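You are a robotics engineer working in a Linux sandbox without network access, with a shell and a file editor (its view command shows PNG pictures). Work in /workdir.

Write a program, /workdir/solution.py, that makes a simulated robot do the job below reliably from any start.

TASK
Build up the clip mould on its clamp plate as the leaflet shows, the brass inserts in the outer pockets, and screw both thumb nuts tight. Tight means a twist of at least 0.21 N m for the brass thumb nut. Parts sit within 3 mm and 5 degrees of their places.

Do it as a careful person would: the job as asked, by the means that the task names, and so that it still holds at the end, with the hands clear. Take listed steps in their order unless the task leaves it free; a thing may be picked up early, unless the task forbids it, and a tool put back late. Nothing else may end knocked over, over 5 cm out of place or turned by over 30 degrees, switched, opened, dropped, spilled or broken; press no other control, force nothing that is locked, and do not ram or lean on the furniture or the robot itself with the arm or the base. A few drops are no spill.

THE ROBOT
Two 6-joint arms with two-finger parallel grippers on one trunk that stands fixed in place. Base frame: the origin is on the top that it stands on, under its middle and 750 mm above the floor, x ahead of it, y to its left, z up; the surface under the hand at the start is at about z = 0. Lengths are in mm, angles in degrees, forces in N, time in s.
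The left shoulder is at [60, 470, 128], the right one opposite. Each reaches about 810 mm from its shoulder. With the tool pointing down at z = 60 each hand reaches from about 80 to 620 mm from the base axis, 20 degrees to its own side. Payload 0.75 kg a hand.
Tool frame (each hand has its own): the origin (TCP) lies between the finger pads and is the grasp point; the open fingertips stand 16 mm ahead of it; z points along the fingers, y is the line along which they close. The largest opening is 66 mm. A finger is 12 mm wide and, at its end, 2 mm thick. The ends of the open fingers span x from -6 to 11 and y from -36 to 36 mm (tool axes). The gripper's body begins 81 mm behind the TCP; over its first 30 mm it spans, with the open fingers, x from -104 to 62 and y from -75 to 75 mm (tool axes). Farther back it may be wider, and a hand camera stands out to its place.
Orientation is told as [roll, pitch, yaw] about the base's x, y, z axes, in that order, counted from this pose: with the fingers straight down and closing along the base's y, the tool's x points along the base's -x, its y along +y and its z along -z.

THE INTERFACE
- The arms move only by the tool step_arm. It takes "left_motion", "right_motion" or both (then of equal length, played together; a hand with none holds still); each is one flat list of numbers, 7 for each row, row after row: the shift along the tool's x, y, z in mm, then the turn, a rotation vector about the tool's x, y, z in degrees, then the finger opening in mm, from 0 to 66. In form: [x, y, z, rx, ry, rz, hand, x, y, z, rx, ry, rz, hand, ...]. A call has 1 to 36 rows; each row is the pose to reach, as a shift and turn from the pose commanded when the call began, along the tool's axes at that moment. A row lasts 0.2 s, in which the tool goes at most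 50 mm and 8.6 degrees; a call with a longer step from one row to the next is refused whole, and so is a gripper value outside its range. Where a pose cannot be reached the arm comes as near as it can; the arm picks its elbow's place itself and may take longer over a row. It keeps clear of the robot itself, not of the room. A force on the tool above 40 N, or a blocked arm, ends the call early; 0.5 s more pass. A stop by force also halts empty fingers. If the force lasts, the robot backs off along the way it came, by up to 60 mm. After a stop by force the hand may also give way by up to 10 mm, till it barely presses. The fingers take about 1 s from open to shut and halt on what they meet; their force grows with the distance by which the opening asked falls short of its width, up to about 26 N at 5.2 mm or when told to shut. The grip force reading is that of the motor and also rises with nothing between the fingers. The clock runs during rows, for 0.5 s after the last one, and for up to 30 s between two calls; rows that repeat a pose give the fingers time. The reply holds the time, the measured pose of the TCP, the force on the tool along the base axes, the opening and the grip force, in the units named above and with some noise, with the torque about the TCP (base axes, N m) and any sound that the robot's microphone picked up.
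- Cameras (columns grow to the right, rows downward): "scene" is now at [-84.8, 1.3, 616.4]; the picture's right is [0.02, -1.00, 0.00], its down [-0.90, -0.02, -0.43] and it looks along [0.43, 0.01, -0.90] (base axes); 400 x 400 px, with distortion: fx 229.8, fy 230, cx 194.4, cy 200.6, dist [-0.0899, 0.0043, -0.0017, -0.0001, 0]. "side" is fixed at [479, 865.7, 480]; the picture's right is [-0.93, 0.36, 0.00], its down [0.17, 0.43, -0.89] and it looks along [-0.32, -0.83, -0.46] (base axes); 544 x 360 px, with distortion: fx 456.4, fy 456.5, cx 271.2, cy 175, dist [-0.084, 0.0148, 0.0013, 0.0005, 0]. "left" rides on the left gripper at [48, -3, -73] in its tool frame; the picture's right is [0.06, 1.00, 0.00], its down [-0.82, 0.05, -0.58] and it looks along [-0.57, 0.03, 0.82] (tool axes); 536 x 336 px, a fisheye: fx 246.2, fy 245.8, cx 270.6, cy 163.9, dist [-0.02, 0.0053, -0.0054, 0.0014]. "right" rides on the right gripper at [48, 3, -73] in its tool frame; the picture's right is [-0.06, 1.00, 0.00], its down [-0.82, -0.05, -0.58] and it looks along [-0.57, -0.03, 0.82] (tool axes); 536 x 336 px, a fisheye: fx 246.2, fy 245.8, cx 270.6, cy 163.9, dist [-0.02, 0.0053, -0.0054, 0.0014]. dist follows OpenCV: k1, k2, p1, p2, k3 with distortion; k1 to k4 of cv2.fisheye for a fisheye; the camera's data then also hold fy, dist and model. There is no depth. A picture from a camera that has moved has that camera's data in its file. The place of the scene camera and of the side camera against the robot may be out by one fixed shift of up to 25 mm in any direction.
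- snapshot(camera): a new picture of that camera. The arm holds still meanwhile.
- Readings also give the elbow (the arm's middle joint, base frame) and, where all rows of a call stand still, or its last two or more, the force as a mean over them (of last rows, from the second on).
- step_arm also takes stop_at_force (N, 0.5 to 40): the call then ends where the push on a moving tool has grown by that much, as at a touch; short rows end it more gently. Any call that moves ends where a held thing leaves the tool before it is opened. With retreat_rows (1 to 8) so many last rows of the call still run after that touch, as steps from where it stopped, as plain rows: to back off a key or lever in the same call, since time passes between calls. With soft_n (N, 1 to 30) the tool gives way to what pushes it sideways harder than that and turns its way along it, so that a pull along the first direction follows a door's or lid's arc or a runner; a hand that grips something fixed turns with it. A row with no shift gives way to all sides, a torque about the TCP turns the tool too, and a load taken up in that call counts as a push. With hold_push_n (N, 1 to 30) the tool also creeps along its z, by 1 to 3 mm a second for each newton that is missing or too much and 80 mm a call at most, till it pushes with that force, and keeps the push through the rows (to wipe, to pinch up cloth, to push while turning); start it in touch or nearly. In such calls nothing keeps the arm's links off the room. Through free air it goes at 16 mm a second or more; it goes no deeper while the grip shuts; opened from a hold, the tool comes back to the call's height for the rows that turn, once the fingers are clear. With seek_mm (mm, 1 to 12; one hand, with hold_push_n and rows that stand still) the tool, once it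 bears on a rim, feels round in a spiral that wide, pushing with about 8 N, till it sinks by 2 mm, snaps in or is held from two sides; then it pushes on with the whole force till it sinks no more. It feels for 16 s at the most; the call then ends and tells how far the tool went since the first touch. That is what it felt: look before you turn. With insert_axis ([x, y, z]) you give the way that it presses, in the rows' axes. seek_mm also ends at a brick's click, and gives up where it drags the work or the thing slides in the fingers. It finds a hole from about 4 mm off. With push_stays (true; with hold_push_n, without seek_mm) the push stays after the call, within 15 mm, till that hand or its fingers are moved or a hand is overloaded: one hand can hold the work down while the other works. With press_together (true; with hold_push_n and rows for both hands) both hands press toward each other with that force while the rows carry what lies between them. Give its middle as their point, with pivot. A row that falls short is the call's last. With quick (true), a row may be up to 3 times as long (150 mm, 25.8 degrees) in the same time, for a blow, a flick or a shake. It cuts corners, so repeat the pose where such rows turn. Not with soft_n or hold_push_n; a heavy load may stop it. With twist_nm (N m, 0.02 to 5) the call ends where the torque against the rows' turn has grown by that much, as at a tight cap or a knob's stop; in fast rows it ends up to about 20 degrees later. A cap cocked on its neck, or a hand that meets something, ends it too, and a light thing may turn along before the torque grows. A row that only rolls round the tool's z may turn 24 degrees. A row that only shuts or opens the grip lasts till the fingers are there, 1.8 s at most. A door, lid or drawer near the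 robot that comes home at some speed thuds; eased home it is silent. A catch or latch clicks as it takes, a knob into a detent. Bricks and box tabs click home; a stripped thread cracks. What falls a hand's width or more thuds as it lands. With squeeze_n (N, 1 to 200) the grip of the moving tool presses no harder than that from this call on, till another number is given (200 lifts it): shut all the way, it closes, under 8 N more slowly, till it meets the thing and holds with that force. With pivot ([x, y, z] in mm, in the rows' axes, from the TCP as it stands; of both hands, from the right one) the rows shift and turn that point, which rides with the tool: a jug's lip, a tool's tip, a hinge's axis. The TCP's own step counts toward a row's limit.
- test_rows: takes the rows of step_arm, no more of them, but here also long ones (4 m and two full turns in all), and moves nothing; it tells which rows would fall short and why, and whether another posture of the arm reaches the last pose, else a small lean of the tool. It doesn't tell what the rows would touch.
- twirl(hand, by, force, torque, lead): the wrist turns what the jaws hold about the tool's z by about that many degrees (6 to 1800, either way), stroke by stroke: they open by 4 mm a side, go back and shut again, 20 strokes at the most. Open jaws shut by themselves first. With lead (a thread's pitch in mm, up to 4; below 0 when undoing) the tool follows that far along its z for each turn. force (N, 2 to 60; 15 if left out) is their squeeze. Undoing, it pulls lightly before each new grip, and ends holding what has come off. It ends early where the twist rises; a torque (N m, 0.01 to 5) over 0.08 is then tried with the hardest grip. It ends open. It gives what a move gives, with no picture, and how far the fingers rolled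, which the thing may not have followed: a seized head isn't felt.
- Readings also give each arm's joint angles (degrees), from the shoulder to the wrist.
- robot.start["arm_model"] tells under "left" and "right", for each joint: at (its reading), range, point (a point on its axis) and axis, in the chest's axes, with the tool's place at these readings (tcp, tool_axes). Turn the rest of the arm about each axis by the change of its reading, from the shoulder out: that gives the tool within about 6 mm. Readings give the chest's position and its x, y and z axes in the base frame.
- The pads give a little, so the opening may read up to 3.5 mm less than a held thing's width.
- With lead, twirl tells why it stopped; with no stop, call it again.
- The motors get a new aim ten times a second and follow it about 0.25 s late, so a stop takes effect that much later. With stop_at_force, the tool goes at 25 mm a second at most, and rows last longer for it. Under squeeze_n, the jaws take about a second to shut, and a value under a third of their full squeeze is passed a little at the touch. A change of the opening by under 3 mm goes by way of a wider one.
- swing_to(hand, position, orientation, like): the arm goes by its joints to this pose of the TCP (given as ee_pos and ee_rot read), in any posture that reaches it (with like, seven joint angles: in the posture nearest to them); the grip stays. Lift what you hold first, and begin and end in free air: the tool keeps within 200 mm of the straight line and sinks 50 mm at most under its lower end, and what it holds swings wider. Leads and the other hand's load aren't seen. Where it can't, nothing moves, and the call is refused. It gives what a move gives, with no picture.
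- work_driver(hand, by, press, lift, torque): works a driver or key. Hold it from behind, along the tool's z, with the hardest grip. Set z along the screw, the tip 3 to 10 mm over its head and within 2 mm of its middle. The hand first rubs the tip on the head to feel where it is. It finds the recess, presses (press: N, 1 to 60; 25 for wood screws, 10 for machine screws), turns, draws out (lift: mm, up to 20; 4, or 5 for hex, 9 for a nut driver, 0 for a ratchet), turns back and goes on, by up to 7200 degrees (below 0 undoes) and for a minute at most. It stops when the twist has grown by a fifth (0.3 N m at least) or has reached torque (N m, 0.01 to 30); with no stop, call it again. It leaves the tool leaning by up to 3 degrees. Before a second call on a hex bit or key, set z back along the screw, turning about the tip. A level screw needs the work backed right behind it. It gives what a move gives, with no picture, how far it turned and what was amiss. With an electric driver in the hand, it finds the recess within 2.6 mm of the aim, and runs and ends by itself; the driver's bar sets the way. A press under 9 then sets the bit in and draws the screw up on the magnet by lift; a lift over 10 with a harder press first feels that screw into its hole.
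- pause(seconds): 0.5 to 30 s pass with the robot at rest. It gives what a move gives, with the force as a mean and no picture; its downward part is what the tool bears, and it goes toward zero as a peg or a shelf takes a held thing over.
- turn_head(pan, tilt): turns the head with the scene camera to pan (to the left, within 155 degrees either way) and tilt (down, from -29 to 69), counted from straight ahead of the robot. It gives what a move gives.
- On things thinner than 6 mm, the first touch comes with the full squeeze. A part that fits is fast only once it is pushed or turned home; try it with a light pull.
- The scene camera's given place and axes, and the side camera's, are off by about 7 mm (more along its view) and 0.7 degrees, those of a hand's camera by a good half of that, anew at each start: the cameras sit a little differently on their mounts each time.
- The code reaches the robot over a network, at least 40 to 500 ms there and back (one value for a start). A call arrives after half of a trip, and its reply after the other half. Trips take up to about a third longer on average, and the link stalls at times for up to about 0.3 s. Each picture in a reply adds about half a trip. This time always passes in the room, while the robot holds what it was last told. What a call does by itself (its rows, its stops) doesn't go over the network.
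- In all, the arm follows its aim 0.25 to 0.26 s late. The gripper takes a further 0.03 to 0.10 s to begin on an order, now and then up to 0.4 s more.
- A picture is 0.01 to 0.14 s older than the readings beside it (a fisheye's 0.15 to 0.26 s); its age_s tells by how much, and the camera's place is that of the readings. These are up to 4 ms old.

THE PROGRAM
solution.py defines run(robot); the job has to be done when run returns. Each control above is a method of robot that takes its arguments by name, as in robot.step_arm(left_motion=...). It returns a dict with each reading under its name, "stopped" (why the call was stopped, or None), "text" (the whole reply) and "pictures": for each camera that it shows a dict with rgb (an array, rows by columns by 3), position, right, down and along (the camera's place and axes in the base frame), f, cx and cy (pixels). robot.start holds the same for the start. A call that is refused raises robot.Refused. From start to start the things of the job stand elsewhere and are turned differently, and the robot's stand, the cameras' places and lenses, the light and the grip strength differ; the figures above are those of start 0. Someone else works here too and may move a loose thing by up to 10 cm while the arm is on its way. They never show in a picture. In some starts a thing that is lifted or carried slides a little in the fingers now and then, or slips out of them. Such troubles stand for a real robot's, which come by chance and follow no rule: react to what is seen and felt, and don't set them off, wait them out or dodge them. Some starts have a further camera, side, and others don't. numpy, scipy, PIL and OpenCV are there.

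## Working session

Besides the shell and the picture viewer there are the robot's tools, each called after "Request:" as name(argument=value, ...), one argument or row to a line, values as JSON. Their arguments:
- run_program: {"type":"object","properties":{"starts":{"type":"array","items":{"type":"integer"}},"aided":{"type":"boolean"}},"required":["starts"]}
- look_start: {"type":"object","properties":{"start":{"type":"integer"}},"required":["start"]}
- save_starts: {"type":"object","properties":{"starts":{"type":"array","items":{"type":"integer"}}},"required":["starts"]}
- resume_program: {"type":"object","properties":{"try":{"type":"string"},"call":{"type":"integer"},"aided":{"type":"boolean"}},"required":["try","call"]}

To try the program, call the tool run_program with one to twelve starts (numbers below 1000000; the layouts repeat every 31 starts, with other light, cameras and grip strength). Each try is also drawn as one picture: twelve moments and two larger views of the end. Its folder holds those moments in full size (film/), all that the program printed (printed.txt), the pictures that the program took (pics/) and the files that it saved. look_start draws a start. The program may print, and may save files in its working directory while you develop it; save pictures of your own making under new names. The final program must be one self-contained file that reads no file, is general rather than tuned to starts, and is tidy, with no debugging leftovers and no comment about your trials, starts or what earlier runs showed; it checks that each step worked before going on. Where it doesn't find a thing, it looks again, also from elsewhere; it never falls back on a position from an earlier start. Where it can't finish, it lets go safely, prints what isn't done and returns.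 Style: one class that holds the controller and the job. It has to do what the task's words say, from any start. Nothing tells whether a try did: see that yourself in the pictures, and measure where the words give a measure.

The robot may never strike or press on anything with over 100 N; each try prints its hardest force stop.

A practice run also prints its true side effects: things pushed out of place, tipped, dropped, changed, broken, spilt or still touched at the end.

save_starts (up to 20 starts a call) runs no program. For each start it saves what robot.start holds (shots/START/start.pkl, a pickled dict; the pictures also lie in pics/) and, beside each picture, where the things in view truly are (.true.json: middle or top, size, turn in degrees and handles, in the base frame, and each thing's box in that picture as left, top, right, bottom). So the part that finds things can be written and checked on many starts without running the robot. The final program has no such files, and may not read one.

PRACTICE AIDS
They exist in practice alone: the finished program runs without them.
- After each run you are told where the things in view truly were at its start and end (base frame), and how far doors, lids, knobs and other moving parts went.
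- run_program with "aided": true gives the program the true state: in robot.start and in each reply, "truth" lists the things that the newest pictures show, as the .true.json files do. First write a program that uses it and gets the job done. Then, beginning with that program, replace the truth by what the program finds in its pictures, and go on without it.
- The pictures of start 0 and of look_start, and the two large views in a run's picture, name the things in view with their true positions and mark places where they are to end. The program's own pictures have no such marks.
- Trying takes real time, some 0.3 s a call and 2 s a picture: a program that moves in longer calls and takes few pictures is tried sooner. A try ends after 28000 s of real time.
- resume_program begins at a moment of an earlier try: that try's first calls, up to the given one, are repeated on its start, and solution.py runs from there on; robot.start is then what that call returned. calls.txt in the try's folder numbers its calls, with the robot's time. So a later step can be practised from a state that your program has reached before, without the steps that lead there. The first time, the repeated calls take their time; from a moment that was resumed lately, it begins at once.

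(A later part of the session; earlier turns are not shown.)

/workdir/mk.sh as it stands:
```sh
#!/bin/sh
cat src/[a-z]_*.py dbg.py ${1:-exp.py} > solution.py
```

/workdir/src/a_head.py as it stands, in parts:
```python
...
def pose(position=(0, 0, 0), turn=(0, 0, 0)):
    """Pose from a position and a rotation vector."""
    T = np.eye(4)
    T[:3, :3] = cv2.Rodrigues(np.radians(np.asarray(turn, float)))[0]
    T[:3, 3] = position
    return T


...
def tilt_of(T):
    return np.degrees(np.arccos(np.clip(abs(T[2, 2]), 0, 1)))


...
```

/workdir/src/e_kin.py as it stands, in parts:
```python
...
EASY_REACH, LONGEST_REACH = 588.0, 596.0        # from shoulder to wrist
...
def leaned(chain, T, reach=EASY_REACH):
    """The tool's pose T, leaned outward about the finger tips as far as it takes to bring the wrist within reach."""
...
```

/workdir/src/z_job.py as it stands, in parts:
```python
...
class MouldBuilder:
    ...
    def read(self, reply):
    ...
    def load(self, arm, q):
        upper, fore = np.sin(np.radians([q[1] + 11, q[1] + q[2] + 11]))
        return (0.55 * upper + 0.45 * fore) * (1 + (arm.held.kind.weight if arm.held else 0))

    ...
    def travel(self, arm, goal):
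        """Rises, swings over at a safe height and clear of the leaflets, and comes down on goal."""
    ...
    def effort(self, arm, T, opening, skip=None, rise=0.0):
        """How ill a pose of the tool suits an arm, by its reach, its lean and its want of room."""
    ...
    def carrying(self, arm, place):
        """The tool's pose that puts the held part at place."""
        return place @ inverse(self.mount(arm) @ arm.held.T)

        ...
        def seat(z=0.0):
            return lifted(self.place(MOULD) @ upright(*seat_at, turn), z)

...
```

```bash
cd /workdir && sed -n 1,430p src/z_job.py
```

```text
# ---------------------------------------------------------------- the controller and the job

TRAVEL_Z = 170.0
RELAY = 5.0          # the cost of setting a part down on the way, in the measure of MouldBuilder.effort
TIGHT = 0.37         # N m as read at the wrist, of which some 0.05 are the wrist's own friction
SURVEY = ((300, 170, 90), (300, 460, 90), (130, 220, 0), (400, 300, 0), (300, 20, 90), (300, 320, 90), (270, 220, 0))
SECOND_SURVEY = ((200, 60, 0), (380, 60, 0), (380, 200, 0), (400, 360, 0), (340, 540, 0), (240, 580, 90),
                 (240, 300, 0), (60, 260, -90), (100, 120, 0))

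# A joint stops short of its aim by a sag and half a dead band, both of which grow with the load on the
# shoulder. These are learnt along with the error in the pose that the robot holds as its command.
COMMAND, SAGS, PLAYS, BY_LOAD = slice(0, 6), slice(6, 12), slice(12, 18), slice(18, 20)
FRICTION = np.array([0] * 6 + [0, 0.1, -0.13, 0.05, -0.11, 0] + [0.14, 0.37, 0.41, 0.08, 0.24, 0.18] + [-2.05, 1.0])
FRICTION_SPREAD = np.array([2, 2, 3, 0.4, 0.4, 0.2] + [0.02, 0.3, 0.2, 0.08, 0.1, 0.02]
                           + [0.05, 0.2, 0.12, 0.04, 0.08, 0.06] + [0.5, 0.3])


class MouldBuilder:
    def __init__(self, robot):
        self.robot = robot
        start = robot.start
        self.state = np.zeros(60)
        self.doubt = np.diag(np.r_[ARM_SPREAD, ARM_SPREAD, np.ones(6)] ** 2)
        self.arms = [Record(name=name, side=side, chain=arm_chain(start["arm_model"][name], start["chest position"]),
                            errors=slice(first, first + 27), jaws=66.0, held=None, parked=False, looked_from=np.eye(4),
                            way=np.zeros(6), friction=FRICTION.copy(), friction_doubt=np.diag(FRICTION_SPREAD ** 2))
                     for name, side, first in (("left", 1, 0), ("right", -1, 27))]
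        self.read(start)
        for arm in self.arms:
            arm.aim = solve(lambda q: forward(arm.chain, q), pose(arm.T_read[:3, 3] + (0, 0, 7)) @ DOWN, arm.q)[0]
            view = make_view(start["pictures"][arm.name])
            found = locate(view, finger_model(arm.opening), inverse(view.T) @ arm.T_read, (4, 4, 4, 0.25, 0.25, 0.25))
            arm.mount = inverse(found.T)
        self.body = model(body_items([arm.chain.points[0, :2] for arm in self.arms]))
        self.built = clamp_plate_items()
        self.mould = model(self.built)
        self.open_seats = {part.name: list(part.seats) for part in ORDER}
        self.leaflets, self.things, self.last_seen = [], [], {}

    # ------------------------------------------------------------ where things are

    def read(self, reply):
        self.reply = reply
        for arm in self.arms:
            G = pose(reply[arm.name + "_ee_pos"])
            G[:3, :3] = Rotation.from_euler("xyz", reply[arm.name + "_ee_rot"], degrees=True).as_matrix()
            arm.T_read = G = G @ DOWN
            arm.opening = reply[arm.name + "_opening"]
            q = np.array(reply[arm.name + "_joint angles"], float)[JOINTS]
            T, J = forward(arm.chain, q)
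            weight = 1 / np.array([0.1, 0.1, 0.1, 0.06, 0.06, 0.06])
            miss, J = np.r_[G[:3, 3] - T[:3, 3], twist(G @ inverse(T))[3:]] * weight, J * weight[:, None]
            arm.q = q + np.linalg.solve(J.T @ J + np.eye(6) / 0.04 ** 2, J.T @ miss)

    def kinematics(self, arm):
        return lambda q: true_tool(arm.chain, self.state[arm.errors], q)

    def tool(self, arm):
        return self.kinematics(arm)(arm.q)[0]

    def mount(self, arm, state=None):
        return arm.mount @ pose(*(self.state if state is None else state)[arm.errors][MOUNT].reshape(2, 3))

    def camera(self, arm, state=None):
        state = self.state if state is None else state
        return true_tool(arm.chain, state[arm.errors], arm.q)[0] @ self.mount(arm, state)

    def place(self, slot, state=None):
        x, y, yaw = (self.state if state is None else state)[slot]
        return upright(x, y, 0, yaw)

    def assume(self, slot, place, spread):
        """Starts the estimate of the mould or of a part anew."""
        self.state[slot] = place[0, 3], place[1, 3], yaw_of(place)
        self.doubt[slot, :] = self.doubt[:, slot] = 0
        self.doubt[slot, slot] = np.diag(np.square(spread))

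    def look(self, arm):
        view = make_view(self.robot.snapshot(camera=arm.name)["pictures"][arm.name])
        way = twist(inverse(arm.looked_from) @ arm.T_read)
        keep = np.exp(-(np.linalg.norm(way[:3]) + np.linalg.norm(way[3:]) + 5) / 150)
        rest = np.arange(60)[arm.errors][REST]
        self.state[rest] *= keep
        self.doubt[rest, :] *= keep
        self.doubt[:, rest] *= keep
        self.doubt[rest, rest] += (1 - keep ** 2) * ARM_SPREAD[REST] ** 2
        arm.looked_from = arm.T_read
        view.T = self.camera(arm)
        mask_fingers(view, arm.mount, arm.opening)
        return view

    def sight(self, arm, view, shape, slot, others=()):
        """Finds the mould or a resting part in a view, and learns from it about that and about the arm."""
        prior = inverse(self.camera(arm)) @ self.place(slot)
        H = np.zeros((6, 60))
        for i in np.r_[arm.errors, slot]:
            state = self.state + 0.01 * (np.arange(60) == i)
            H[:, i] = twist(inverse(self.camera(arm, state) @ prior) @ self.place(slot, state)) / 0.01
        S = H @ self.doubt @ H.T + np.diag([0.15, 0.15, 0.3, 0.15, 0.15, 0.05]) ** 2
        others = [(other, inverse(view.T) @ T) for other, T in others]
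        found = locate(view, shape, prior, S, others + ([(arm.held.kind.shape, arm.held.T)] if arm.held else []))
        if found.share < 0.55 or found.count < 15:
            return False
        gain = self.doubt @ H.T @ np.linalg.inv(S)
        change = gain @ twist(inverse(prior) @ found.T)
        self.state += change
        self.doubt -= gain @ (S - found.cov) @ gain.T
        self.doubt += np.diag(0.03 * change) ** 2
        view.T = self.camera(arm)
        return True

    def sight_mould(self, arm, view, others=()):
        """Looks for the mould where it was, and then farther off in case it has been pushed."""
        doubt = self.doubt.copy()
        for spread in (0.1, 4):
            self.doubt[MOULD, MOULD] += np.diag([spread, spread, 0.4 * spread]) ** 2
            if self.sight(arm, view, self.mould, MOULD, others):
                return True
        self.doubt = doubt
        return False

    def sight_held(self, arm, view):
        """Finds the held part, which may have slid between the pads; its pose is kept in the camera's frame."""
        held = arm.held
        pads = inverse(held.T) @ inverse(arm.mount) @ pose((PAD_X, 0, TIP_Z - 4))
        J = np.array([twist(pads @ pose(step[:3], step[3:]) @ inverse(pads)) for step in np.eye(6) * 0.01]).T / 0.01
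        near, far = (locate(view, held.kind.shape, held.T, J @ np.diag(np.square(spread)) @ J.T)
                     for spread in ((1, 0.7, 1, 1, 1.5, 1), (3.5, 0.8, 3.5, 1.2, 6, 1.2)))
        found = far if far.share > near.share + 0.06 else near
        if found.share > 0.5:
            held.T = found.T
        return found.share > 0.5

    def take_in(self, view, known=None):
        """Enters what a view shows in the map of the table; known is a thing that has just been placed better."""
        for i, (shape, T) in enumerate(self.leaflets):
            found = locate(view, shape, inverse(view.T) @ T, (14, 14, 2, 0.5, 0.5, 1.5))
            if found.share > 0.88 and found.count > 50:
                T = view.T @ found.T
                self.leaflets[i] = shape, upright(*T[:2, 3], 0, yaw_of(T))
        kinds = [STAND] + [part for part in ORDER if self.open_seats[part.name]]
        fixed = self.leaflets + [(self.mould, self.place(MOULD)), (self.body, pose())]
        for new in detect(view, kinds, fixed):
            rivals = [old for old in self.things
                      if clash(new, old, view.T[:3, 3]) or old.kind is new.kind and apart(old.T, new.T) < 26]
            if all(old is not known and new.distance < max(old.distance + 30, 300) for old in rivals):
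                self.things = [old for old in self.things if not any(old is rival for rival in rivals)] + [new]

    def loose(self, part):
        return [thing for thing in self.things if thing.kind is part]

    def forget(self, thing):
        self.things = [other for other in self.things if other is not thing]
        self.last_seen[thing.kind.name] = thing.T[:2, 3]

    def room(self, points, skip=None):
        """The gap between some points and all that stands on the table."""
        solids = [(thing.stance.shape, thing.T) for thing in self.things
                  if thing is not skip and np.linalg.norm(thing.T[:2, 3] - points[0, :2]) < 260]
        return min(self.room_aloft(points), *(gap(*s, points) for s in solids + [(self.mould, self.place(MOULD))]))

    def room_aloft(self, points):
        return min([gap(self.body, pose(), points)] + [gap(*leaflet, points) - 4 for leaflet in self.leaflets])

    # ------------------------------------------------------------ moving

    def send(self, arm, aims, **options):
        """Commands a run of joint aims, in as many rows and calls as the limits ask for."""
        rows, last = [], arm.aim
        for aim in aims:
            step = twist(inverse(forward(arm.chain, last)[0]) @ forward(arm.chain, aim)[0])
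            count = int(max(np.linalg.norm(step[:3]) / 46, np.linalg.norm(step[3:]) / 8.2)) + 1
            rows += [last + (aim - last) * i / count for i in range(1, count + 1)]
            last = aim
        while rows:
            back = inverse(forward(arm.chain, arm.aim)[0])
            motion = []
            while rows and len(motion) < 36 and (not motion or np.linalg.norm(motion[-1][3:6]) < 165):
                arm.aim = rows.pop(0)
                motion.append([*twist(back @ forward(arm.chain, arm.aim)[0]), arm.jaws])
            self.play_rows(arm, motion, **options)

    def play_rows(self, arm, motion, **options):
        self.read(self.robot.step_arm(**{arm.name + "_motion": np.ravel(motion).tolist()}, **options))
        reason = self.reply.get("stopped") or next((key for key in self.reply if "out of reach" in key), None)
        if reason:
            self.lose_command(arm)
            raise RuntimeError(reason)

    def roll(self, arm, by, pace=20.0):
        """Rolls the wrist alone, clockwise as seen from above, and gives the torque that it then bears."""
        count = int(abs(by) / pace) + 1
        arm.aim = arm.aim + (np.arange(6) == 5) * by * -arm.side
        self.play_rows(arm, [(0, 0, 0, 0, 0, by * min(i / count, 1), arm.jaws) for i in range(1, count + 3)])
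        return self.reply[arm.name + "_ft_torque"][2]

    def lose_command(self, arm):
        """After a call that went its own way, guesses the robot's command from where the arm is."""
        arm.aim, arm.way = arm.q + self.band(arm, arm.q)[0], np.zeros(6)
        arm.friction_doubt[COMMAND, COMMAND] += np.diag([8, 8, 12, 1.2, 1.2, 0.6]) ** 2

    def load(self, arm, q):
        upper, fore = np.sin(np.radians([q[1] + 11, q[1] + q[2] + 11]))
        return (0.55 * upper + 0.45 * fore) * (1 + (arm.held.kind.weight if arm.held else 0))

    def band(self, arm, q):
        """The middle and the half width of each joint's dead band, in the posture q."""
        sag, play = np.outer(arm.friction[BY_LOAD] * self.load(arm, q), np.arange(6) == 1)
        return arm.friction[SAGS] + sag, np.maximum(arm.friction[PLAYS] + play, 0.03)

    def lead(self, arm, path):
        """The aims for a joint path: each joint is led by its dead band on the side to which it goes."""
        last, aims = arm.q.copy(), []
        for q in path:
            going = np.abs(q - last) > 0.04
            arm.way = np.where(going, np.sign(q - last), arm.way)
            last = np.where(going, q, last)
            sag, play = self.band(arm, q)
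            aims.append(q + sag + arm.way * play)
        return aims

    def follow(self, arm, path, hold=2, free=True, **options):
        before, aims = arm.q.copy(), self.lead(arm, path)
        self.send(arm, aims + aims[-1:] * hold, **options)
        if free:
            self.learn_friction(arm, before)

    def learn_friction(self, arm, before):
        """Learns from where the joints that moved have come to rest."""
        went = np.abs(arm.q - before) > 0.4
        if not went.any():
            return
        T, J = forward(arm.chain, arm.q)
        per_move, lever = np.linalg.inv(J), np.eye(6)
        lever[:3, 3:] = np.radians(np.cross(np.eye(3), T[:3, 3] - (300, 0, 100))).T
        by_load = np.outer(np.arange(6) == 1, (1, arm.way[1])) * self.load(arm, arm.q)
        H = np.c_[-per_move @ lever, np.eye(6), np.diag(arm.way), by_load][went]
        sag, play = self.band(arm, arm.q)
        miss = (arm.aim - arm.q - sag - arm.way * play)[went]
        P = arm.friction_doubt + np.diag(FRICTION_SPREAD ** 2) * 0.002
        S = H @ P @ H.T + (0.6 * per_move[:, :3] @ per_move[:, :3].T + 0.02 * np.eye(6))[np.ix_(went, went)]
        S *= max(1, miss @ np.linalg.solve(S, miss) / 20)
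        gain = P @ H.T @ np.linalg.inv(S)
        arm.friction, arm.friction_doubt = arm.friction + gain @ miss, P - gain @ H @ P
        arm.aim = arm.aim + per_move @ lever @ arm.friction[COMMAND]
        arm.friction[COMMAND] = 0

    def joints_for(self, arm, goal, margin=4):
        """The joint angles that reach goal with the elbow up, or None."""
        offset = goal[:2, 3] - arm.chain.points[0, :2]
        guess = arm.chain.at.copy()
        home = arm.chain.home[:2, 3] - arm.chain.points[0, :2]
        swing = wrap(np.degrees(np.arctan2(offset[1], offset[0]) - np.arctan2(home[1], home[0])))
        guess[0] += swing * arm.chain.axes[0, 2]
        guess[5] = wrap(guess[5] + (yaw_of(goal) - yaw_of(arm.chain.home) - swing) * np.sign(arm.chain.axes[5, 2]))
        q, short = solve(self.kinematics(arm), goal, guess)
        q[5] = wrap(q[5])
        inside = (q > arm.chain.limits[:, 0] + margin) & (q < arm.chain.limits[:, 1] - margin)
        return q if short < 0.1 and inside.all() else None

    def straight(self, arm, goal, pace=25.0, q=None):
        """The joint path of a straight move, from q or from where the arm is."""
        kinematics, path = self.kinematics(arm), [arm.q if q is None else q]
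        here = kinematics(path[0])[0]
        step = twist(inverse(here) @ goal)
        count = int(max(np.linalg.norm(step[:3]) / pace, np.linalg.norm(step[3:]) / 8)) + 1
        for share in np.arange(1, count + 1) / count:
            T = leaned(arm.chain, here @ pose(step[:3] * share, step[3:] * share), LONGEST_REACH)
            path.append(solve(kinematics, T, path[-1])[0])
        return path[1:]

    def move(self, arm, goal, pace=25.0, **options):
        self.follow(arm, self.straight(arm, goal, pace), **options)

    def raised(self, arm, T):
        return leaned(arm.chain, lifted(T, max(TRAVEL_Z - T[2, 3], 0)))

    def swing(self, arm, first, last, radius):
        """The joint path from one raised posture to another, drawn in on the way to a radius about the arm's foot."""
        kinematics, foot, path = self.kinematics(arm), arm.chain.points[0, :2], []

        def drawn_in(q):
            T = kinematics(q)[0]
            out = T[:2, 3] - foot
            return solve(kinematics, pose((*(unit(out) * min(radius - np.linalg.norm(out), 0)), 0)) @ T, q)[0]

        stations = first, drawn_in(first), drawn_in(last), last
        for a, b in zip(stations, stations[1:]):
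            count = int(np.ceil(max(np.abs(b - a) / (4.5, 5, 5, 7, 7, 7)) - 0.01))
            for i in range(1, count + 1):
                q = a + (b - a) * i / count
                path.append(solve(kinematics, self.raised(arm, kinematics(q)[0]), q)[0])
        return path or [last]

    def travel(self, arm, goal):
        """Rises, swings over at a safe height and clear of the leaflets, and comes down on goal."""
        here, goal = self.tool(arm), leaned(arm.chain, goal)
        path = self.straight(arm, self.raised(arm, here), 30) if here[2, 3] < TRAVEL_Z - 10 else []
        first, last = path[-1] if path else arm.q, self.joints_for(arm, self.raised(arm, goal))
        if last is None:
            raise RuntimeError("a place is out of reach")
        points, ways = hand_points(66), []
        if arm.held:
            points = np.vstack([points, moved(self.mount(arm) @ arm.held.T, arm.held.kind.shape.edges[:, :3])])
        for radius in (700, 400, 300):
            way = self.swing(arm, first, last, radius)
            ways.append((min(self.room_aloft(moved(self.kinematics(arm)(q)[0], points)) for q in way), way))
            if ways[-1][0] > 20:
                break
        room, way = max(ways, key=lambda item: item[0])
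        say('travel', arm.name, goal[:3, 3].round(), 'room', [round(r) for r, _ in ways]) if room < 20 or len(ways) > 1 else 0
        if room < -8:
            raise RuntimeError("the way is blocked")
        self.follow(arm, path + way + (self.straight(arm, goal, 30, last) if goal[2, 3] < TRAVEL_Z else []), hold=3)

    def settle(self, arm, goal, point, within, tries=5):
        """Nudges single joints until a point of the tool is at its goal: across, in height and in turn."""
        scale = 1 / np.array([within[0], within[0], within[1], within[2], within[2], within[2]])
        for _ in range(tries):
            T, J = self.kinematics(arm)(arm.q)
            miss = np.r_[moved(goal, point) - moved(T, point), twist(goal @ inverse(T))[3:]] * scale
            if max(np.hypot(*miss[:2]), abs(miss[2]), np.hypot(*miss[3:5]), abs(miss[5])) < 1:
                break
            J[:3] += np.radians(np.cross(J[3:].T, T[:3, :3] @ point)).T
            J = J * scale[:, None]
            jitter = (J ** 2).sum(0) * np.array([0.05, 0.17, 0.14, 0.14, 0.14, 0.14]) ** 2
            best, step = np.inf, None
            for choice in range(1, 64):
                use = (choice >> np.arange(6)) % 2 > 0
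                part = np.linalg.lstsq(J[:, use], miss, rcond=None)[0]
                cost = ((J[:, use] @ part - miss) ** 2).sum() + jitter[use].sum()
                if cost < best:
                    best, step = cost, np.zeros(6)
                    step[use] = part
            self.nudge(arm, step)

    def nudge(self, arm, step):
        """Turns some joints a little, and leaves the aims of the others as they are."""
        way, (sag, play) = np.sign(step), self.band(arm, arm.q)
        aim = arm.q + step + sag + way * play
        further = way * np.maximum(way * aim, way * arm.aim + np.minimum(np.abs(step), 0.12))
        aim = np.where(way == arm.way, further, aim)
        arm.way = np.where(way != 0, way, arm.way)
        self.send(arm, [np.where(way != 0, aim, arm.aim)])

    def set_jaws(self, arm, opening, **options):
        arm.jaws = float(np.clip(opening, 0, 66))
        self.send(arm, [arm.aim] * 2, **options)

    def relax(self, arm):
        """Takes the push out of all joints."""
        self.send(arm, [arm.q + self.band(arm, arm.q)[0]] * 2)

    def use(self, arm):
        """Turns to an arm, and puts the other one out of its way."""
        if arm is not self.arm:
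            self.park(self.arm)
            self.arm = arm

    def park(self, arm):
        self.travel(arm, upright(230, arm.side * 450, 280) @ DOWN)

    def rise(self, arm):
        here = self.tool(arm)
        self.move(arm, lifted(here, np.clip(150 - here[2, 3], 5 if here[2, 3] > 170 else 40, None)), 15, hold=3)

    # ------------------------------------------------------------ getting to know the table

    def find_mould(self):
        """Finds the mould and the leaflets roughly, with the head's camera."""
        for arm in self.arms:
            self.park(arm)
        plate = Record(**{**vars(CLAMP_PLATE.stances[0]), "shape": self.mould})
        for pan, tilt in ((0, 60), (25, 55), (-25, 55)):
            self.robot.turn_head(pan=pan, tilt=tilt)
            view = make_view(self.robot.snapshot(camera="scene")["pictures"]["scene"])
            fits = [verify(view, plate, place) for place in guesses(view, ground_plan(view), plate, least=0.45)]
            best = max(fits, key=lambda found: found.share, default=None)
            if best and best.share > 0.5:
                self.leaflets = self.leaflets or find_leaflets(view)
                self.assume(MOULD, best.T, (12, 12, 1.5))
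                return
        raise RuntimeError("the clamp plate is not to be seen")

    def viewpoint(self, arm, point, z, turn):
        """A pose of the tool at height z from which its camera sees a point on the table."""
        foot = arm.chain.points[0, :2]
        heading = np.arctan2(*(point - foot)[::-1]) + np.radians(turn)
        at = point - (0.27 * z - 30) * np.array([np.cos(heading), np.sin(heading)])
        radius = np.linalg.norm(at - foot)
        at = foot + unit(at - foot) * np.clip(radius, 190, 550)
        if radius > 550:
            heading = np.arctan2(*(point - at)[::-1]) + np.radians(np.clip(turn, -12, 12))
        return upright(*at, z, np.degrees(heading)) @ DOWN

    def nearest_arm(self, point):
        return min(self.arms, key=lambda arm: np.linalg.norm(point - arm.chain.points[0, :2]))

    def calibrate(self, arm):
        """Learns how an arm's readings err by looking at the mould from several sides."""
        self.use(arm)
        seen = 0
        for z, turn in ((250, 0), (190, 70), (165, -70), (220, 35), (220, -35), (300, 0)):
            self.travel(arm, self.viewpoint(arm, self.state[MOULD][:2], z, turn))
            seen += self.sight(arm, self.look(arm), self.mould, MOULD)
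            if seen == 3:
                return
        raise RuntimeError("the clamp plate is not to be seen")

    def survey(self, enough, places, z):
        """Looks over the table with both hands until enough has been found."""
        for arm in sorted(self.arms, key=lambda arm: arm is not self.arm):
            for x, y, yaw in places:
                if not enough():
                    self.look_from(arm, upright(x, y * arm.side, z, yaw * arm.side) @ DOWN)

    def look_from(self, arm, T):
        if self.joints_for(arm, leaned(arm.chain, T)) is not None and self.room(moved(T, hand_points(66))) > 10:
            self.use(arm)
            arm.jaws = 66.0
            self.travel(arm, T)
            self.take_in(self.look(arm))

    def all_found(self):
        return self.loose(STAND) and all(len(self.loose(part)) >= len(part.seats) for part in ORDER)

    def seek(self, part):
```

```bash
cd /workdir && sed -n 430,850p src/z_job.py; cat mock.py
```

```text
    def seek(self, part):
        """Looks for a part that is not on the map: where it was last, and then all over the table."""
        point = self.last_seen.get(part.name)
        for z, turn in ((200, 0), (260, 60), (260, -60)) if point is not None else ():
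            if not self.loose(part):
                arm = self.nearest_arm(point)
                self.look_from(arm, self.viewpoint(arm, point, z, turn))
        for places, z in ((SECOND_SURVEY, 210), (SURVEY, 270)):
            self.survey(lambda: self.loose(part), places, z)

    # ------------------------------------------------------------ choosing how to handle a part

    def effort(self, arm, T, opening, skip=None, rise=0.0):
        """How ill a pose of the tool suits an arm, by its reach, its lean and its want of room."""
        reach = reach_of(arm.chain, lifted(T, rise))
        if reach > LONGEST_REACH - 3 or T[2, 2] > -0.6:
            return np.inf
        hand = hand_points(round(opening))
        points = moved(T, hand)
        room = min(self.room(points, skip), points[hand[:, 2] < -60, 2].min() - 3)
        q = self.joints_for(arm, T, 10) if room > -3 else None
        if q is None:
            return np.inf
        return max(reach - 555, 0) / 8 + tilt_of(T) / 4 + abs(q[5]) / 300 + max(10 - room, 0) ** 2 / 12

    def seating(self, arm, part, grip, seat, skip=None):
        """The least effort with which an arm seats a part in a grip, and the part's turn for it."""
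        return min((self.effort(arm, self.place(MOULD) @ upright(*seat, turn) @ grip.T, grip.width + 10, skip,
                                part.catches[0] + 6 - seat[2]), turn) for turn in turns_of(part.stances[0].period))

    def best_seating(self, part, seat, skip=None):
        """The arm and the grip that would suit a seat best."""
        return min((Record(cost=self.seating(arm, part, grip, seat, skip)[0], arm=arm, grip=grip)
                    for arm in self.arms for grip in grips(part.stances[0]) if grip.lean < 20),
                   key=lambda choice: choice.cost)

    def picking(self, arm, thing, grip):
        """The least effort with which an arm takes a thing in a grip, and the thing's turn for it."""
        options = []
        for turn in turns_of(thing.stance.period):
            T = leaned(arm.chain, thing.T @ upright(0, 0, 0, turn) @ thing.stance.rest @ grip.T)
            missed = sum(arm.name == name and np.linalg.norm(twist(inverse(tried) @ T)[3:]) < 40
                         for name, tried in thing.misses)
            options.append((self.effort(arm, T, grip.opening, thing) + 25 * abs(T[2, 1]) + 4 * missed, turn))
        return min(options)

    def plan(self, part, things):
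        """The easiest way to bring one of these things to one of the open seats."""
        best = Record(cost=np.inf)
        for seat in self.open_seats[part.name]:
            least = self.best_seating(part, seat, things[0]).cost
            for thing in things:
                for arm in self.arms:
                    for grip in grips(thing.stance) if apart(thing.T, pose(arm.chain.points[0])) < 720 else ():
                        if grip.lean / 4 < best.cost:
                            cost, turn = self.picking(arm, thing, grip)
                            if cost < best.cost:
                                cost += min(self.seating(arm, part, grip, seat, thing)[0] - least, RELAY)
                            if cost < best.cost:
                                best = Record(cost=cost, arm=arm, thing=thing, grip=grip, turn=turn, seat=seat)
        if best.cost == np.inf:
            raise RuntimeError("no hand can get at it")
        say('plan', part.name, best.arm.name, best.thing.T[:2, 3].round(), f'cost {best.cost:.1f} w {best.grip.width} lean {best.grip.lean} turn {best.turn}', best.seat, 'up', best.thing.stance.upright)
        return best

    def relay_place(self, arm, grip, taker):
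        """A free place where an arm can stand its part up, for the hand and the grip that suit the seat."""
        part, spots, options = arm.held.kind, [], []
        stance = part.stances[0]
        for x in range(80, 460, 20):
            for y in range(-320, 380, 20):
                far = max(np.linalg.norm((x, y) - a.chain.points[0, :2]) for a in (arm, taker.arm))
                if far < 620:
                    room = self.room(np.array([(x, y, 8.0)]) + rim(RING.stances[0], 0, 0))
                    spots.append((max(far - 520, 0) / 10 + (30 - room) / 3 + apart(pose((x, y, 0)), self.tool(arm)) / 500, x, y))
        for cost, x, y in sorted(spots)[:16]:
            for yaw in range(0, 360, 30):
                place = upright(x, y, 0, yaw)
                room = self.room(moved(place, np.vstack([rim(stance, grow, 8) for grow in (0, -0.3 * part.size[1])])))
                if room > 10:
                    total = (30 - room) / 5 + self.effort(arm, place @ grip.T, grip.width + 10, rise=20)
                    total += min(self.effort(taker.arm, upright(x, y, 0, yaw + turn) @ taker.grip.T, taker.grip.opening)
                                 for turn in (0, 180)) if total < np.inf else 0
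                    options.append((total, x, y, yaw))
        if not options or min(options)[0] == np.inf:
            raise RuntimeError("there is no room to set it down")
        say('relay', min(options))
        return upright(*min(options)[1:3], 0, min(options)[3])

    # ------------------------------------------------------------ taking a part

    def sight_thing(self, arm, thing, spread=None):
        """Looks at a thing from close by; where it is no longer there, looks what there is instead."""
        view = self.look(arm)
        if spread:
            self.assume(PART, thing.T, (spread, spread, 3 if thing.stance.period else 0.01))
        others = [(self.mould, self.place(MOULD))] if thing.stance.rest[2, 3] < 16 else []
        there = self.sight(arm, view, thing.stance.shape, PART, others)
        if there:
            check = verify(view, thing.stance, self.place(PART))
            there = check.face > 0.2 or check.shown < 0.3
        if not there:
            self.forget(thing)
            self.take_in(view)
            raise RuntimeError("it is not where it was")
        thing.T, thing.distance = self.place(PART), 200
        return view

    def fetch(self, part):
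        """Takes a loose part of a kind, and gives the seat that it is meant for."""
        if not self.loose(part):
            self.seek(part)
        if not self.loose(part):
            raise LookupError("it is nowhere to be seen")
        plan = self.plan(part, self.loose(part))
        thing = plan.thing

        def grasp():
            return thing.T @ upright(0, 0, 0, plan.turn) @ thing.stance.rest @ plan.grip.T

        for first_look in (True, False):
            arm, turned = plan.arm, grasp()[:3, :3]
            self.use(arm)
            arm.jaws = plan.grip.opening
            self.travel(arm, lifted(grasp(), max(135 - grasp()[2, 3], 60)))
            view = self.sight_thing(arm, thing, 9)
            if first_look:
                self.take_in(view, thing)
                plan = self.plan(part, [thing])
            if plan.arm is arm and np.allclose(turned, grasp()[:3, :3], atol=0.3):
                break
        arm.jaws = plan.grip.opening
        thing.misses.append((arm.name, grasp()))
        top = thing.stance.size[2] if part is not EJECTOR else 30
        clear = top + 8 - moved(grasp(), (0, 0, TIP_Z))[2]
        self.move(arm, lifted(grasp(), clear), hold=3)
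        self.sight_thing(arm, thing)
        self.settle(arm, leaned(arm.chain, lifted(grasp(), clear), LONGEST_REACH), (0, 0, TIP_Z), (2, 5, 1.5))
        self.move(arm, lifted(grasp(), 0.5), 10)
        self.settle(arm, leaned(arm.chain, grasp(), LONGEST_REACH), (0, 0, TIP_Z), (1.3, 1.2, 1.2))
        say('gripping at', twist(inverse(grasp()) @ self.tool(arm)))
        off = twist(inverse(self.tool(arm)) @ grasp()) * (1, 0, 1, 0, 1, 0)
        self.forget(thing)
        self.set_jaws(arm, 0, squeeze_n=200)
        say('opening', arm.opening, plan.grip.width)
        arm.held = Record(kind=part, width=plan.grip.width,
                          T=inverse(arm.mount) @ pose(off[:3], off[3:]) @ inverse(plan.grip.T))
        if not self.holds(arm):
            raise RuntimeError("the grip is empty")
        self.move(arm, lifted(grasp(), 25), 10, hold=3)
        self.check_held(arm, self.look(arm))
        return plan.seat

    def holds(self, arm):
        return bool(arm.held) and abs(arm.opening + 1.5 - arm.held.width) < 4

    def check_held(self, arm, view):
        if not (self.holds(arm) and self.sight_held(arm, view)):
            raise RuntimeError("it is not between the fingers as it should be")

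    # ------------------------------------------------------------ putting a part in

    def carrying(self, arm, place):
        """The tool's pose that puts the held part at place."""
        return place @ inverse(self.mount(arm) @ arm.held.T)

    def offset(self, arm, seat):
        """Where the held part is, as seen from its seat."""
        return twist(inverse(seat) @ self.camera(arm) @ arm.held.T)

    def deliver(self, arm, seat):
        """Seats the held part, or sets it down for a hand or a grip that suits the seat better."""
        part = arm.held.kind
        grip = Record(T=self.carrying(arm, pose()), width=arm.held.width)
        (cost, turn), taker = self.seating(arm, part, grip, seat), self.best_seating(part, seat)
        say('held', twist(grip.T @ inverse(DOWN)), f'seating {cost:.1f} turn {turn} best {taker.cost:.1f}', taker.arm.name)
        if cost > taker.cost + RELAY + 2:
            self.set_down(arm, self.relay_place(arm, grip, taker))
            return
        for _ in range(3):
            if self.fit_part(arm, seat, turn):
                self.release(arm)
                self.inspect(arm, part, seat, felt_in=True)
                return
        raise RuntimeError("it does not go in")

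    def set_down(self, arm, place):
        part = arm.held.kind
        self.travel(arm, self.carrying(arm, lifted(place, 70)))
        self.check_held(arm, self.look(arm))
        self.move(arm, self.carrying(arm, lifted(place, 6)), 12)
        self.settle(arm, leaned(arm.chain, self.carrying(arm, lifted(place, 6)), LONGEST_REACH), (0, 0, TIP_Z), (3, 3, 1))
        self.move(arm, self.carrying(arm, lifted(place, -3)), 3, free=False)
        say('set down', self.offset(arm, place))
        place = self.camera(arm) @ arm.held.T
        self.release(arm)
        self.things.append(Record(kind=part, stance=part.stances[0], T=upright(*place[:2, 3], 0, yaw_of(place)),
                                  distance=250, misses=[]))

    def bearing_down(self, arm, depth):
        """The aim that has the shoulder press the tool down, and leaves the other joints at ease."""
        (sag, play), J = self.band(arm, arm.q), self.kinematics(arm)(arm.q)[1]
        arm.way = np.array([0, 1, 0, 0, 0, 0.0])
        return arm.q + sag + arm.way * (play + depth / abs(J[2, 1]))

    def stir(self, arm, size, turn):
        """Bears down, and rubs the held part about by the waist and the wrist."""
        across, play = np.linalg.norm(self.kinematics(arm)(arm.q)[1][:2], axis=0), self.band(arm, arm.q)[1]
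        share = np.arange(1, 29) / 28
        swell = np.minimum(0.35 + share, 1)
        angle = 2 * np.pi * 4 * share
        aims = np.tile(self.bearing_down(arm, 2.5 + size), (30, 1))
        aims[:28, 0] += np.sin(angle) * (play[0] + swell * 2 * size / across[0])
        aims[:28, 4] += np.cos(angle * 1.25) * (play[4] + swell * size / across[4])
        aims[:28, 5] += np.sin(angle * 0.75) * (play[5] + swell * turn)
        self.send(arm, aims)

    def lower(self, arm, seat):
        """Lowers the held part on to its seat, and feels it in wherever it catches."""
        part = arm.held.kind
        for z in [catch - seat[2, 3] for catch in part.catches]:
            if self.offset(arm, seat)[2] > z + 8:
                self.move(arm, self.carrying(arm, lifted(seat, z + 2)), 8)
            self.move(arm, self.carrying(arm, lifted(seat, z - 4)), 3, free=False)
            say('at', z, self.offset(arm, seat))
            for size in (1.5, 2.5, 3.5):
                if self.offset(arm, seat)[2] > z - 2:
                    self.stir(arm, size, 0 if part.round else 0.4 * size)
                    say('  stirred', size, self.offset(arm, seat))
            if self.offset(arm, seat)[2] > z - 2:
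                return False
        self.move(arm, self.carrying(arm, lifted(seat, -4)), 6, free=False)
        say('down', self.offset(arm, seat))
        return True

    def fit_part(self, arm, seat_at, turn):
        """Lines the held part up over its seat and lowers it; lifts it again if it does not get there."""
        part = arm.held.kind

        def seat(z=0.0):
            return lifted(self.place(MOULD) @ upright(*seat_at, turn), z)

        def observe():
            view = self.look(arm)
            self.check_held(arm, view)
            seen = self.sight_mould(arm, view)
            say('seen', seen, self.offset(arm, seat()))
            return seen

        top, long = part.catches[0] - seat_at[2], part.size[0] > 120
        hover = pose((-100, 0, 0)) @ seat(top + 15) if long else seat(max(top + 15, 70 - seat_at[2]))
        self.travel(arm, self.carrying(arm, hover))
        if not observe():
            self.find_mould()
            return False
        if long:
            self.move(arm, self.carrying(arm, seat(top + 12)))
        self.move(arm, self.carrying(arm, seat(top + 6)), 8, hold=3)
        observe()
        self.settle(arm, self.carrying(arm, seat(top + 6)), (self.mount(arm) @ arm.held.T)[:3, 3], (0.8, 4, 0.7), 3)
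        say('settled', self.offset(arm, seat()))
        if self.lower(arm, seat()):
            observe()
            if self.offset(arm, seat())[2] < min(max(part.catches[-1] - seat_at[2] - 2, 2), 5):
                return True
        self.relax(arm)
        self.move(arm, lifted(self.tool(arm), top + 12 - self.offset(arm, seat())[2]), 8)
        return False

    def release(self, arm):
        self.relax(arm)
        self.set_jaws(arm, arm.opening + 11)
        arm.held = None
        self.rise(arm)

    def inspect(self, arm, part, seat, felt_in=False):
        """Looks whether a part sits in a seat, and ticks that off; a part that hangs above it goes back on the map."""
        for z, turn in ((None, 0), (180, 40), (180, -40)):
            if z:
                self.travel(arm, self.viewpoint(arm, moved(self.place(MOULD), seat)[:2], z, turn))
            view = self.look(arm)
            self.sight_mould(arm, view, [(part.shape, self.place(MOULD) @ pose(seat))])
            mould = inverse(view.T) @ self.place(MOULD)
            fits = [locate(view, part.shape, mould @ pose((*seat[:2], level)), (1, 1, 1.5, 1.5, 1.5, 0.01 if part.round else 2),
                           [(self.mould, mould)]) for level in (seat[2], *part.catches)]
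            found = max(fits, key=lambda result: result.share - 0.3 * result.rms)
            off = twist(inverse(mould @ pose(seat)) @ found.T)
            say('inspect', part.name, f'{found.share:.2f} {found.count:.0f}', off)
            sure = found.share > 0.6 and found.count > 20
            seated = np.linalg.norm(off[:3]) < 3 and np.linalg.norm(off[3:]) < 4.5
            if sure and seated:
                break
        if sure and not seated:
            stance = stance_of(part, pose((0, 0, seat[2] + off[2]), (*off[3:5], 0)), part.size + (0, 0, seat[2] + off[2]), 360)
            T = self.place(MOULD) @ upright(*(off[:2] + seat[:2]), 0, off[5])
            self.things.append(Record(kind=part, stance=stance, T=T, distance=0, misses=[]))
        elif sure or felt_in:
            self.open_seats[part.name].remove(seat)
            if part is not NUT:
                self.built = self.built + shifted(part.items, seat)
                self.mould = model(self.built)

    def recover(self, arm, part):
        """Gets the hand up and clear after a mishap, and looks whether a part that it lost fell into its seat."""
        if arm.held:
            self.set_jaws(arm, 0)
        lost = arm.held and not self.holds(arm)
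        if lost:
            self.last_seen[part.name] = self.tool(arm)[:2, 3]
            arm.held = None
            self.set_jaws(arm, min(part.size[1] + 10, 66))
        here = self.tool(arm)
        self.rise(arm)
        for seat in list(self.open_seats[part.name]) if lost else ():
            if apart(here, self.place(MOULD) @ pose(seat)) < 30:
                self.inspect(arm, part, seat)

    def add(self, part):
        """Puts one more part of a kind into the mould."""
        wanted, seat, mishap = len(self.open_seats[part.name]), None, None
        for _ in range(10):
            try:
                if mishap:
                    mishap = None
                    self.recover(self.arm, part)
                if len(self.open_seats[part.name]) == wanted:
                    if not self.arm.held:
                        seat = self.fetch(part)
                    self.deliver(self.arm, seat or self.open_seats[part.name][0])
                if len(self.open_seats[part.name]) < wanted:
                    return
            except (RuntimeError, self.robot.Refused) as error:
                mishap = error
                say('MISHAP', repr(error))
        raise RuntimeError(mishap or "it would not go in")

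    # ------------------------------------------------------------ the nuts

    def over_nut(self, arm, x, z):
        """Rolls the open hand back over a nut and centres it; gives the nut's height, which was about z."""
        self.roll(arm, -160 + arm.side * arm.q[5])
        view = self.look(arm)
        self.sight_mould(arm, view, [(NUT.shape, self.place(MOULD) @ pose((x, 0, z)))])
        mould = inverse(view.T) @ self.place(MOULD)
        found = locate(view, NUT.shape, mould @ pose((x, 0, z)), (0.5, 0.5, 3, 1, 1, 0.01))
        if found.share > 0.5:
            z = (inverse(mould) @ found.T)[2, 3]
        say('nut', twist(inverse(mould) @ found.T), f'{found.share:.2f}')
        self.settle(arm, self.nut_grip(arm, x, z), (0, 0, 10), (1, 1.5, 1), 4)
        return z

    def nut_grip(self, arm, x, z):
        return upright(*moved(self.place(MOULD), (x, 0, z + NUT.tips + TIP_Z)), yaw_of(self.tool(arm)) + 180) @ DOWN

    def tighten(self, arm):
        """Turns a nut that is almost down in small steps; tells whether it has become tight."""
        twists = [0.0, 0.0]
        while -arm.side * arm.q[5] < 155 and np.mean(twists[-2:]) < TIGHT and sum(t > 0.15 for t in twists) < 24:
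            twists.append(self.roll(arm, 15 if max(twists[-2:]) < 0.12 else 3))
        say('twists', np.array(twists[2:]))
        self.roll(arm, arm.side * (arm.aim[5] - arm.q[5]))
        return np.sort(twists)[-2] > 0.31

    def screw_down(self, x):
        """Runs the nut down the stud at x stroke by stroke, and tightens it."""
        arm, z = self.nearest_arm(moved(self.place(MOULD), (x, 0, 0))[:2]), THREAD_START
        self.use(arm)
        arm.jaws = 40.0
        above = self.viewpoint(arm, moved(self.place(MOULD), (x, 0, 0))[:2], TRAVEL_Z, 0)
        above[:2, 3] = moved(self.place(MOULD), (x, 0, 0))[:2]
        self.travel(arm, above)
        self.sight_mould(arm, self.look(arm), [(NUT.shape, self.place(MOULD) @ pose((x, 0, z)))])
        self.move(arm, self.nut_grip(arm, x, z + 2), 10)
        for _ in range(18):
            z = self.over_nut(arm, x, z)
            near = z < NUT_SEAT + 2
            self.set_jaws(arm, 0, squeeze_n=200 if near else 10)
            if near:
                tight = self.tighten(arm)
            else:
                if z > THREAD_START - 2:
                    self.send(arm, [self.bearing_down(arm, 2.0)] * 2)
                torque, tight = self.roll(arm, 315), False
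                say('stroke', torque, arm.opening)
            self.relax(arm)
            self.set_jaws(arm, 40)
            z = max(z - 1.3, NUT_SEAT)
            if tight:
                self.rise(arm)
                return
        raise RuntimeError("it does not get tight")

    # ------------------------------------------------------------ the job

    def build(self):
        self.find_mould()
        for arm in sorted(self.arms, key=lambda arm: arm is not self.nearest_arm(self.state[MOULD][:2])):
            self.calibrate(arm)
        self.survey(self.all_found, SURVEY, 290)
        say('things', [(t.kind.name, *t.T[:2, 3].round().tolist()) for t in self.things])
        checkpoint(self, 'map')
        self.assemble()

    def assemble(self):
        for part in ORDER:
            while self.open_seats[part.name]:
                say('=====', part.name)
                self.add(part)
                checkpoint(self, f'{part.name.split()[0]}{len(self.open_seats[part.name])}')
        for seat in NUT.seats:
            say('===== screw', seat)
            self.screw_down(seat[0])
        for arm in self.arms:
            self.park(arm)
"""offline control-flow and planning check with ideal motion and sight"""
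import sys,glob,json,pickle,os,time,traceback
os.environ['OMP_NUM_THREADS']='1'
exec(compile(''.join(open(f).read() for f in sorted(glob.glob('/workdir/src/[a-z]_*.py'))),'all','exec'),globals())
cv2.setNumThreads(1);np.set_printoptions(precision=1,suppress=True,linewidth=170,legacy='1.25')
LOG=[]
def say(*a): LOG.append(' '.join(map(str,a)))
def checkpoint(*a,**k): pass
NAMES={'blue spacer block':SPACER,'yellow return spring':SPRING,'thick black washer':WASHER,'brass core insert':BRASS_INSERT,'black core insert':BLACK_INSERT,'red ejector plate':EJECTOR,'pocketed core plate':CORE,'cavity cover plate':COVER,'copper sprue bush':BUSH,'steel locating ring':RING,'brass thumb nut':NUT}
class Rob:
    class Refused(Exception): pass
    def __init__(s,st): s.start=st
    def turn_head(s,**k): pass
    def snapshot(s,camera): return s.start
_locate=locate
def locate(view,shape,prior,doubt,others=()):
    if view.fisheye and getattr(view,'fake',0): return Record(T=prior,share=.9,count=99,rms=.3,cov=np.eye(6)*.01,stray=0)
    return _locate(view,shape,prior,doubt,others)
_verify=verify
def verify(view,*a,**k): return Record(face=1,shown=1) if getattr(view,'fake',0) else _verify(view,*a,**k)
class M(MouldBuilder):
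    n=0;looks=0;least=99
    def band(s,arm,q): return np.zeros(6),np.zeros(6)
    def learn_friction(s,*a): pass
    def play_rows(s,arm,motion,**o):
        s.n+=1;arm.q=arm.aim.copy();arm.opening=max(arm.jaws,getattr(s,'w',0)-1.5)
        assert len(motion)<=36
        if (arm.q<arm.chain.limits[:,0]).any() or (arm.q>arm.chain.limits[:,1]).any(): say('LIMIT',arm.name,arm.q)
        s.reply={arm.name+'_ft_torque':[0,0,.4]}
    def look(s,arm): s.looks+=1;return Record(T=s.camera(arm),fisheye=True,fake=1)
    def take_in(s,*a): pass
    def plan(s,*a): p=MouldBuilder.plan(s,*a);s.w=p.grip.width;return p
    def screw_down(s,x): s.w=30;MouldBuilder.screw_down(s,x)
def one(s):
    LOG.clear();t0=time.time()
    st=pickle.load(open(f'/workdir/shots/{s}/start.pkl','rb'));b=M(Rob(st));out={}
    for f in glob.glob(f'/workdir/shots/{s}/pics/*.true.json'):
        for t in json.load(open(f))['things']: out[(t['name'],tuple(t['centre']))]=t
    for t in out.values():
        k=NAMES.get(t['name'])
        if k: b.things.append(Record(kind=k,stance=k.stances[1 if k is WASHER or t['tilt'] else 0],T=upright(*t['centre'][:2],0,t['yaw']),distance=400,misses=[]))
    w=[t.T[:2,3] for t in b.loose(WASHER)]
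    if len(w)==2: b.things.append(Record(kind=STAND,stance=STAND.stances[0],T=upright(*np.mean(w,0),0,np.degrees(np.arctan2(*(w[0]-w[1])[::-1]))),distance=400,misses=[]))
    for k in ORDER:
        while len(b.loose(k))<len(k.seats): b.things.append(Record(kind=k,stance=k.stances[0],T=upright(230,-390+50*len(b.things)-850,0,0),distance=400,misses=[]))
    fm=b.find_mould
    def find_mould():
        fm();b.leaflets=[(LEAFLET.stances[0].shape,upright(b.state[54]+245,b.state[55]-25))]
    b.find_mould=find_mould
    try: b.build();r='ok'
    except Exception as e: r=traceback.format_exc()[-500:]
    open(f'/workdir/v/mock{s}.txt','w').write('\n'.join(LOG))
    odd=[l for l in LOG if any(k in l for k in ('LIMIT','MISHAP')) or l.startswith('plan') and (float(l.split('cost ')[1].split()[0])>8.5 or 'lean 0' not in l)]
    return f"{s} {r} mould {b.state[MOULD][:2].round()} calls {b.n} looks {b.looks} relays {sum(l.startswith('relay') for l in LOG)} {time.time()-t0:.0f}s"+''.join('\n     '+l[:120] for l in list(dict.fromkeys(odd))[:5])
if __name__=='__main__':
    from multiprocessing import Pool
    with Pool(2) as p:
        for r in p.imap(one,[int(x) for x in sys.argv[1:]] or range(31)): print(r,flush=True)
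```

View /workdir/start0/pics/000_side.png

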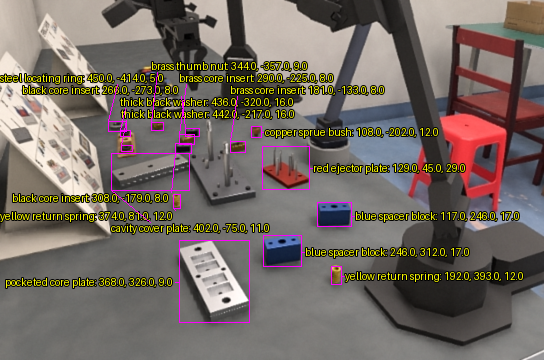

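View /workdir/start0/pics/000_scene.png

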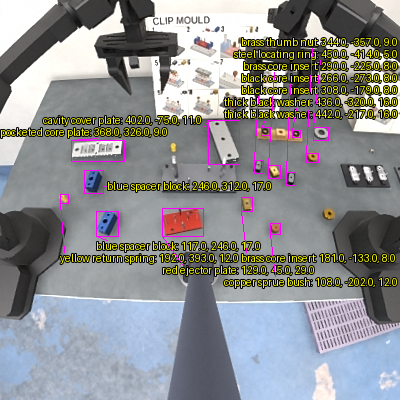

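```bash
cd /workdir && python - <<'E'
import re
p='src/z_job.py';s=open(p).read()
s=s.replace('''        hover = pose((-100, 0, 0)) @ seat(top + 15) if long else seat(max(top + 15, 70 - seat_at[2]))
        self.travel(arm, self.carrying(arm, hover))
''','''        hovers = ([seat(top + 15) @ pose((0, side, 0)) for side in (-100, 100, -75, 75)] if long
                  else [seat(max(top + 15, 70 - seat_at[2]))])
        self.travel(arm, min((self.carrying(arm, T) for T in hovers), key=lambda T: self.effort(arm, T, arm.opening, rise=30)))
''')
s=s.replace('''            best = max(fits, key=lambda found: found.share, default=None)
            if best and best.share > 0.5:
''','''            best = max((found for found in fits if found.face > 0.4), key=lambda found: found.share, default=None)
            if best and best.share > 0.45:
''')
s=s.replace("if reach > LONGEST_REACH - 3 or T[2, 2] > -0.6:","if reach > LONGEST_REACH - 3 or T[2, 2] > -0.45:")
open(p,'w').write(s)
E
timeout 500 python mock.py 6 7 15 21 23 30
```

```text
6 ok mould [214. -48.] calls 349 looks 145 relays 1 32s
     plan spring left [ 76. -15.] cost 4.2 w 14.0 lean 12 turn 150 (0, 20, 25.5) up True
     plan spring left [508. 148.] cost 25.3 w 14.0 lean 45 turn 330 (0, -20, 25.5) up True
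     plan thumb nut right [ 104. -345.] cost 6.3 w 30.0 lean 12 turn 330 (66.0, 0, 104.5) up True
7 ok mould [293.   1.] calls 389 looks 157 relays 4 36s
     plan sprue bush right [195.  -9.] cost 28.6 w 24.0 lean 45 turn 0 (0, 0, 78.5) up False
15 ok mould [220. -48.] calls 347 looks 145 relays 1 27s
21 Traceback (most recent call last):
  File "/workdir/mock.py", line 50, in one
    try: b.build();r='ok'
         ~~~~~~~^^
  File "all", line 1678, in build
  File "all", line 1684, in assemble
  File "all", line 1611, in add
RuntimeError: a place is out of reach
 mould [225.  52.] calls 175 looks 79 relays 0 16s
     MISHAP RuntimeError('a place is out of reach')
23 ok mould [219. -42.] calls 346 looks 145 relays 1 27s
30 ok mould [267.  11.] calls 362 looks 149 relays 2 29s
```

```bash
cd /workdir && tail -32 v/mock21.txt | head -24; python - <<'E'
import pickle
st=pickle.load(open('shots/21/start.pkl','rb'))
print(st['arm_model']['left'])
E
```

```text
seen True [ 0. -0. 20.  0.  0. -0.]
settled [ 0. -0. 20.  0.  0. -0.]
at 14.0 [-0.  0. 10. -0. -0.  0.]
at 8.0 [ 0. -0.  4. -0. -0.  0.]
down [ 0. -0. -4.  0.  0. -0.]
seen True [ 0. -0. -4.  0.  0. -0.]
inspect black insert 0.90 99 [0. 0. 0. 0. 0. 0.]
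===== cover plate
plan cover plate right [368. -38.] cost 4.2 w 56.0 lean 0 turn 0 (0, 0, 68) up True
plan cover plate right [368. -38.] cost 4.2 w 56.0 lean 0 turn 0 (0, 0, 68) up True
gripping at [ 0.  -0.  -0.5 -0.  -0.   0. ]
opening 54.5 56.0
held [ 3.6 -0.  23.  -0.  -0.  -0. ] seating 4.3 turn 180 best 0.3 left
MISHAP RuntimeError('a place is out of reach')
held [ 3.6 -0.  23.  -0.  -0.  -0. ] seating 4.3 turn 180 best 0.3 left
MISHAP RuntimeError('a place is out of reach')
held [ 3.6 -0.  23.  -0.  -0.  -0. ] seating 4.3 turn 180 best 0.3 left
MISHAP RuntimeError('a place is out of reach')
held [ 3.6 -0.  23.  -0.  -0.  -0. ] seating 4.3 turn 180 best 0.3 left
MISHAP RuntimeError('a place is out of reach')
held [ 3.6 -0.  23.  -0.  -0.  -0. ] seating 4.3 turn 180 best 0.3 left
MISHAP RuntimeError('a place is out of reach')
held [ 3.6 -0.  23.  -0.  -0.  -0. ] seating 4.3 turn 180 best 0.3 left
MISHAP RuntimeError('a place is out of reach')
{'at': [49.4, 3.87, 0.0, 68.47, -0.04, 108.25, 49.34], 'range': [[-175.0, 175.0], [-104.0, 70.0], [0.0, 0.0], [2.0, 178.0], [-175.0, 175.0], [-105.0, 126.0], [-175.0, 175.0]], 'point': [[60.0, 470.0, -48.0], [60.0, 470.0, 0.0], [60.0, 470.0, 0.0], [111.8, 409.5, 295.3], [235.9, 264.8, 356.0], [297.9, 192.5, 386.3], [297.2, 193.3, 281.6]], 'axis': [[0.0, 0.0, -1.0], [0.7593, 0.6507, 0.0], [0.0, 0.0, 0.0], [0.7593, 0.6507, 0.0], [-0.6201, 0.7235, -0.3033], [0.7592, 0.6509, 0.0007], [0.0063, -0.0083, 0.9999]], 'slides': [False, False, False, False, False, False, False], 'tcp': [296.7, 194.1, 186.6], 'tool_axes': [[-1.0, 0.0, 0.0055], [0.0001, 1.0, 0.0083], [-0.0055, 0.0083, -1.0]]}
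```

```bash
cd /workdir && python - <<'E'
p='src/z_job.py';s=open(p).read()
s=s.replace('''        self.travel(arm, min((self.carrying(arm, T) for T in hovers), key=lambda T: self.effort(arm, T, arm.opening, rise=30)))
''','''        hovers = [leaned(arm.chain, self.carrying(arm, T)) for T in hovers]
        self.travel(arm, min(hovers, key=lambda T: self.effort(arm, T, arm.opening)))
''')
s=s.replace('''        return max(reach - 555, 0) / 8 + tilt_of(T) / 4 + abs(q[5]) / 300 + max(10 - room, 0) ** 2 / 12''','''        roll = abs(q[5]) / 300 + max(abs(q[5]) - 145, 0) / 15
        return max(reach - 555, 0) / 8 + tilt_of(T) / 4 + roll + max(10 - room, 0) ** 2 / 12''')
open(p,'w').write(s)
E
timeout 500 python mock.py 21 23; ./mk.sh
```

```text
21 ok mould [225.  52.] calls 372 looks 153 relays 3 35s
     plan locating ring right [ 485. -238.] cost 7.5 w 48.0 lean 12 turn 270 (0, 0, 90) up True
23 ok mould [219. -42.] calls 344 looks 145 relays 1 27s
```

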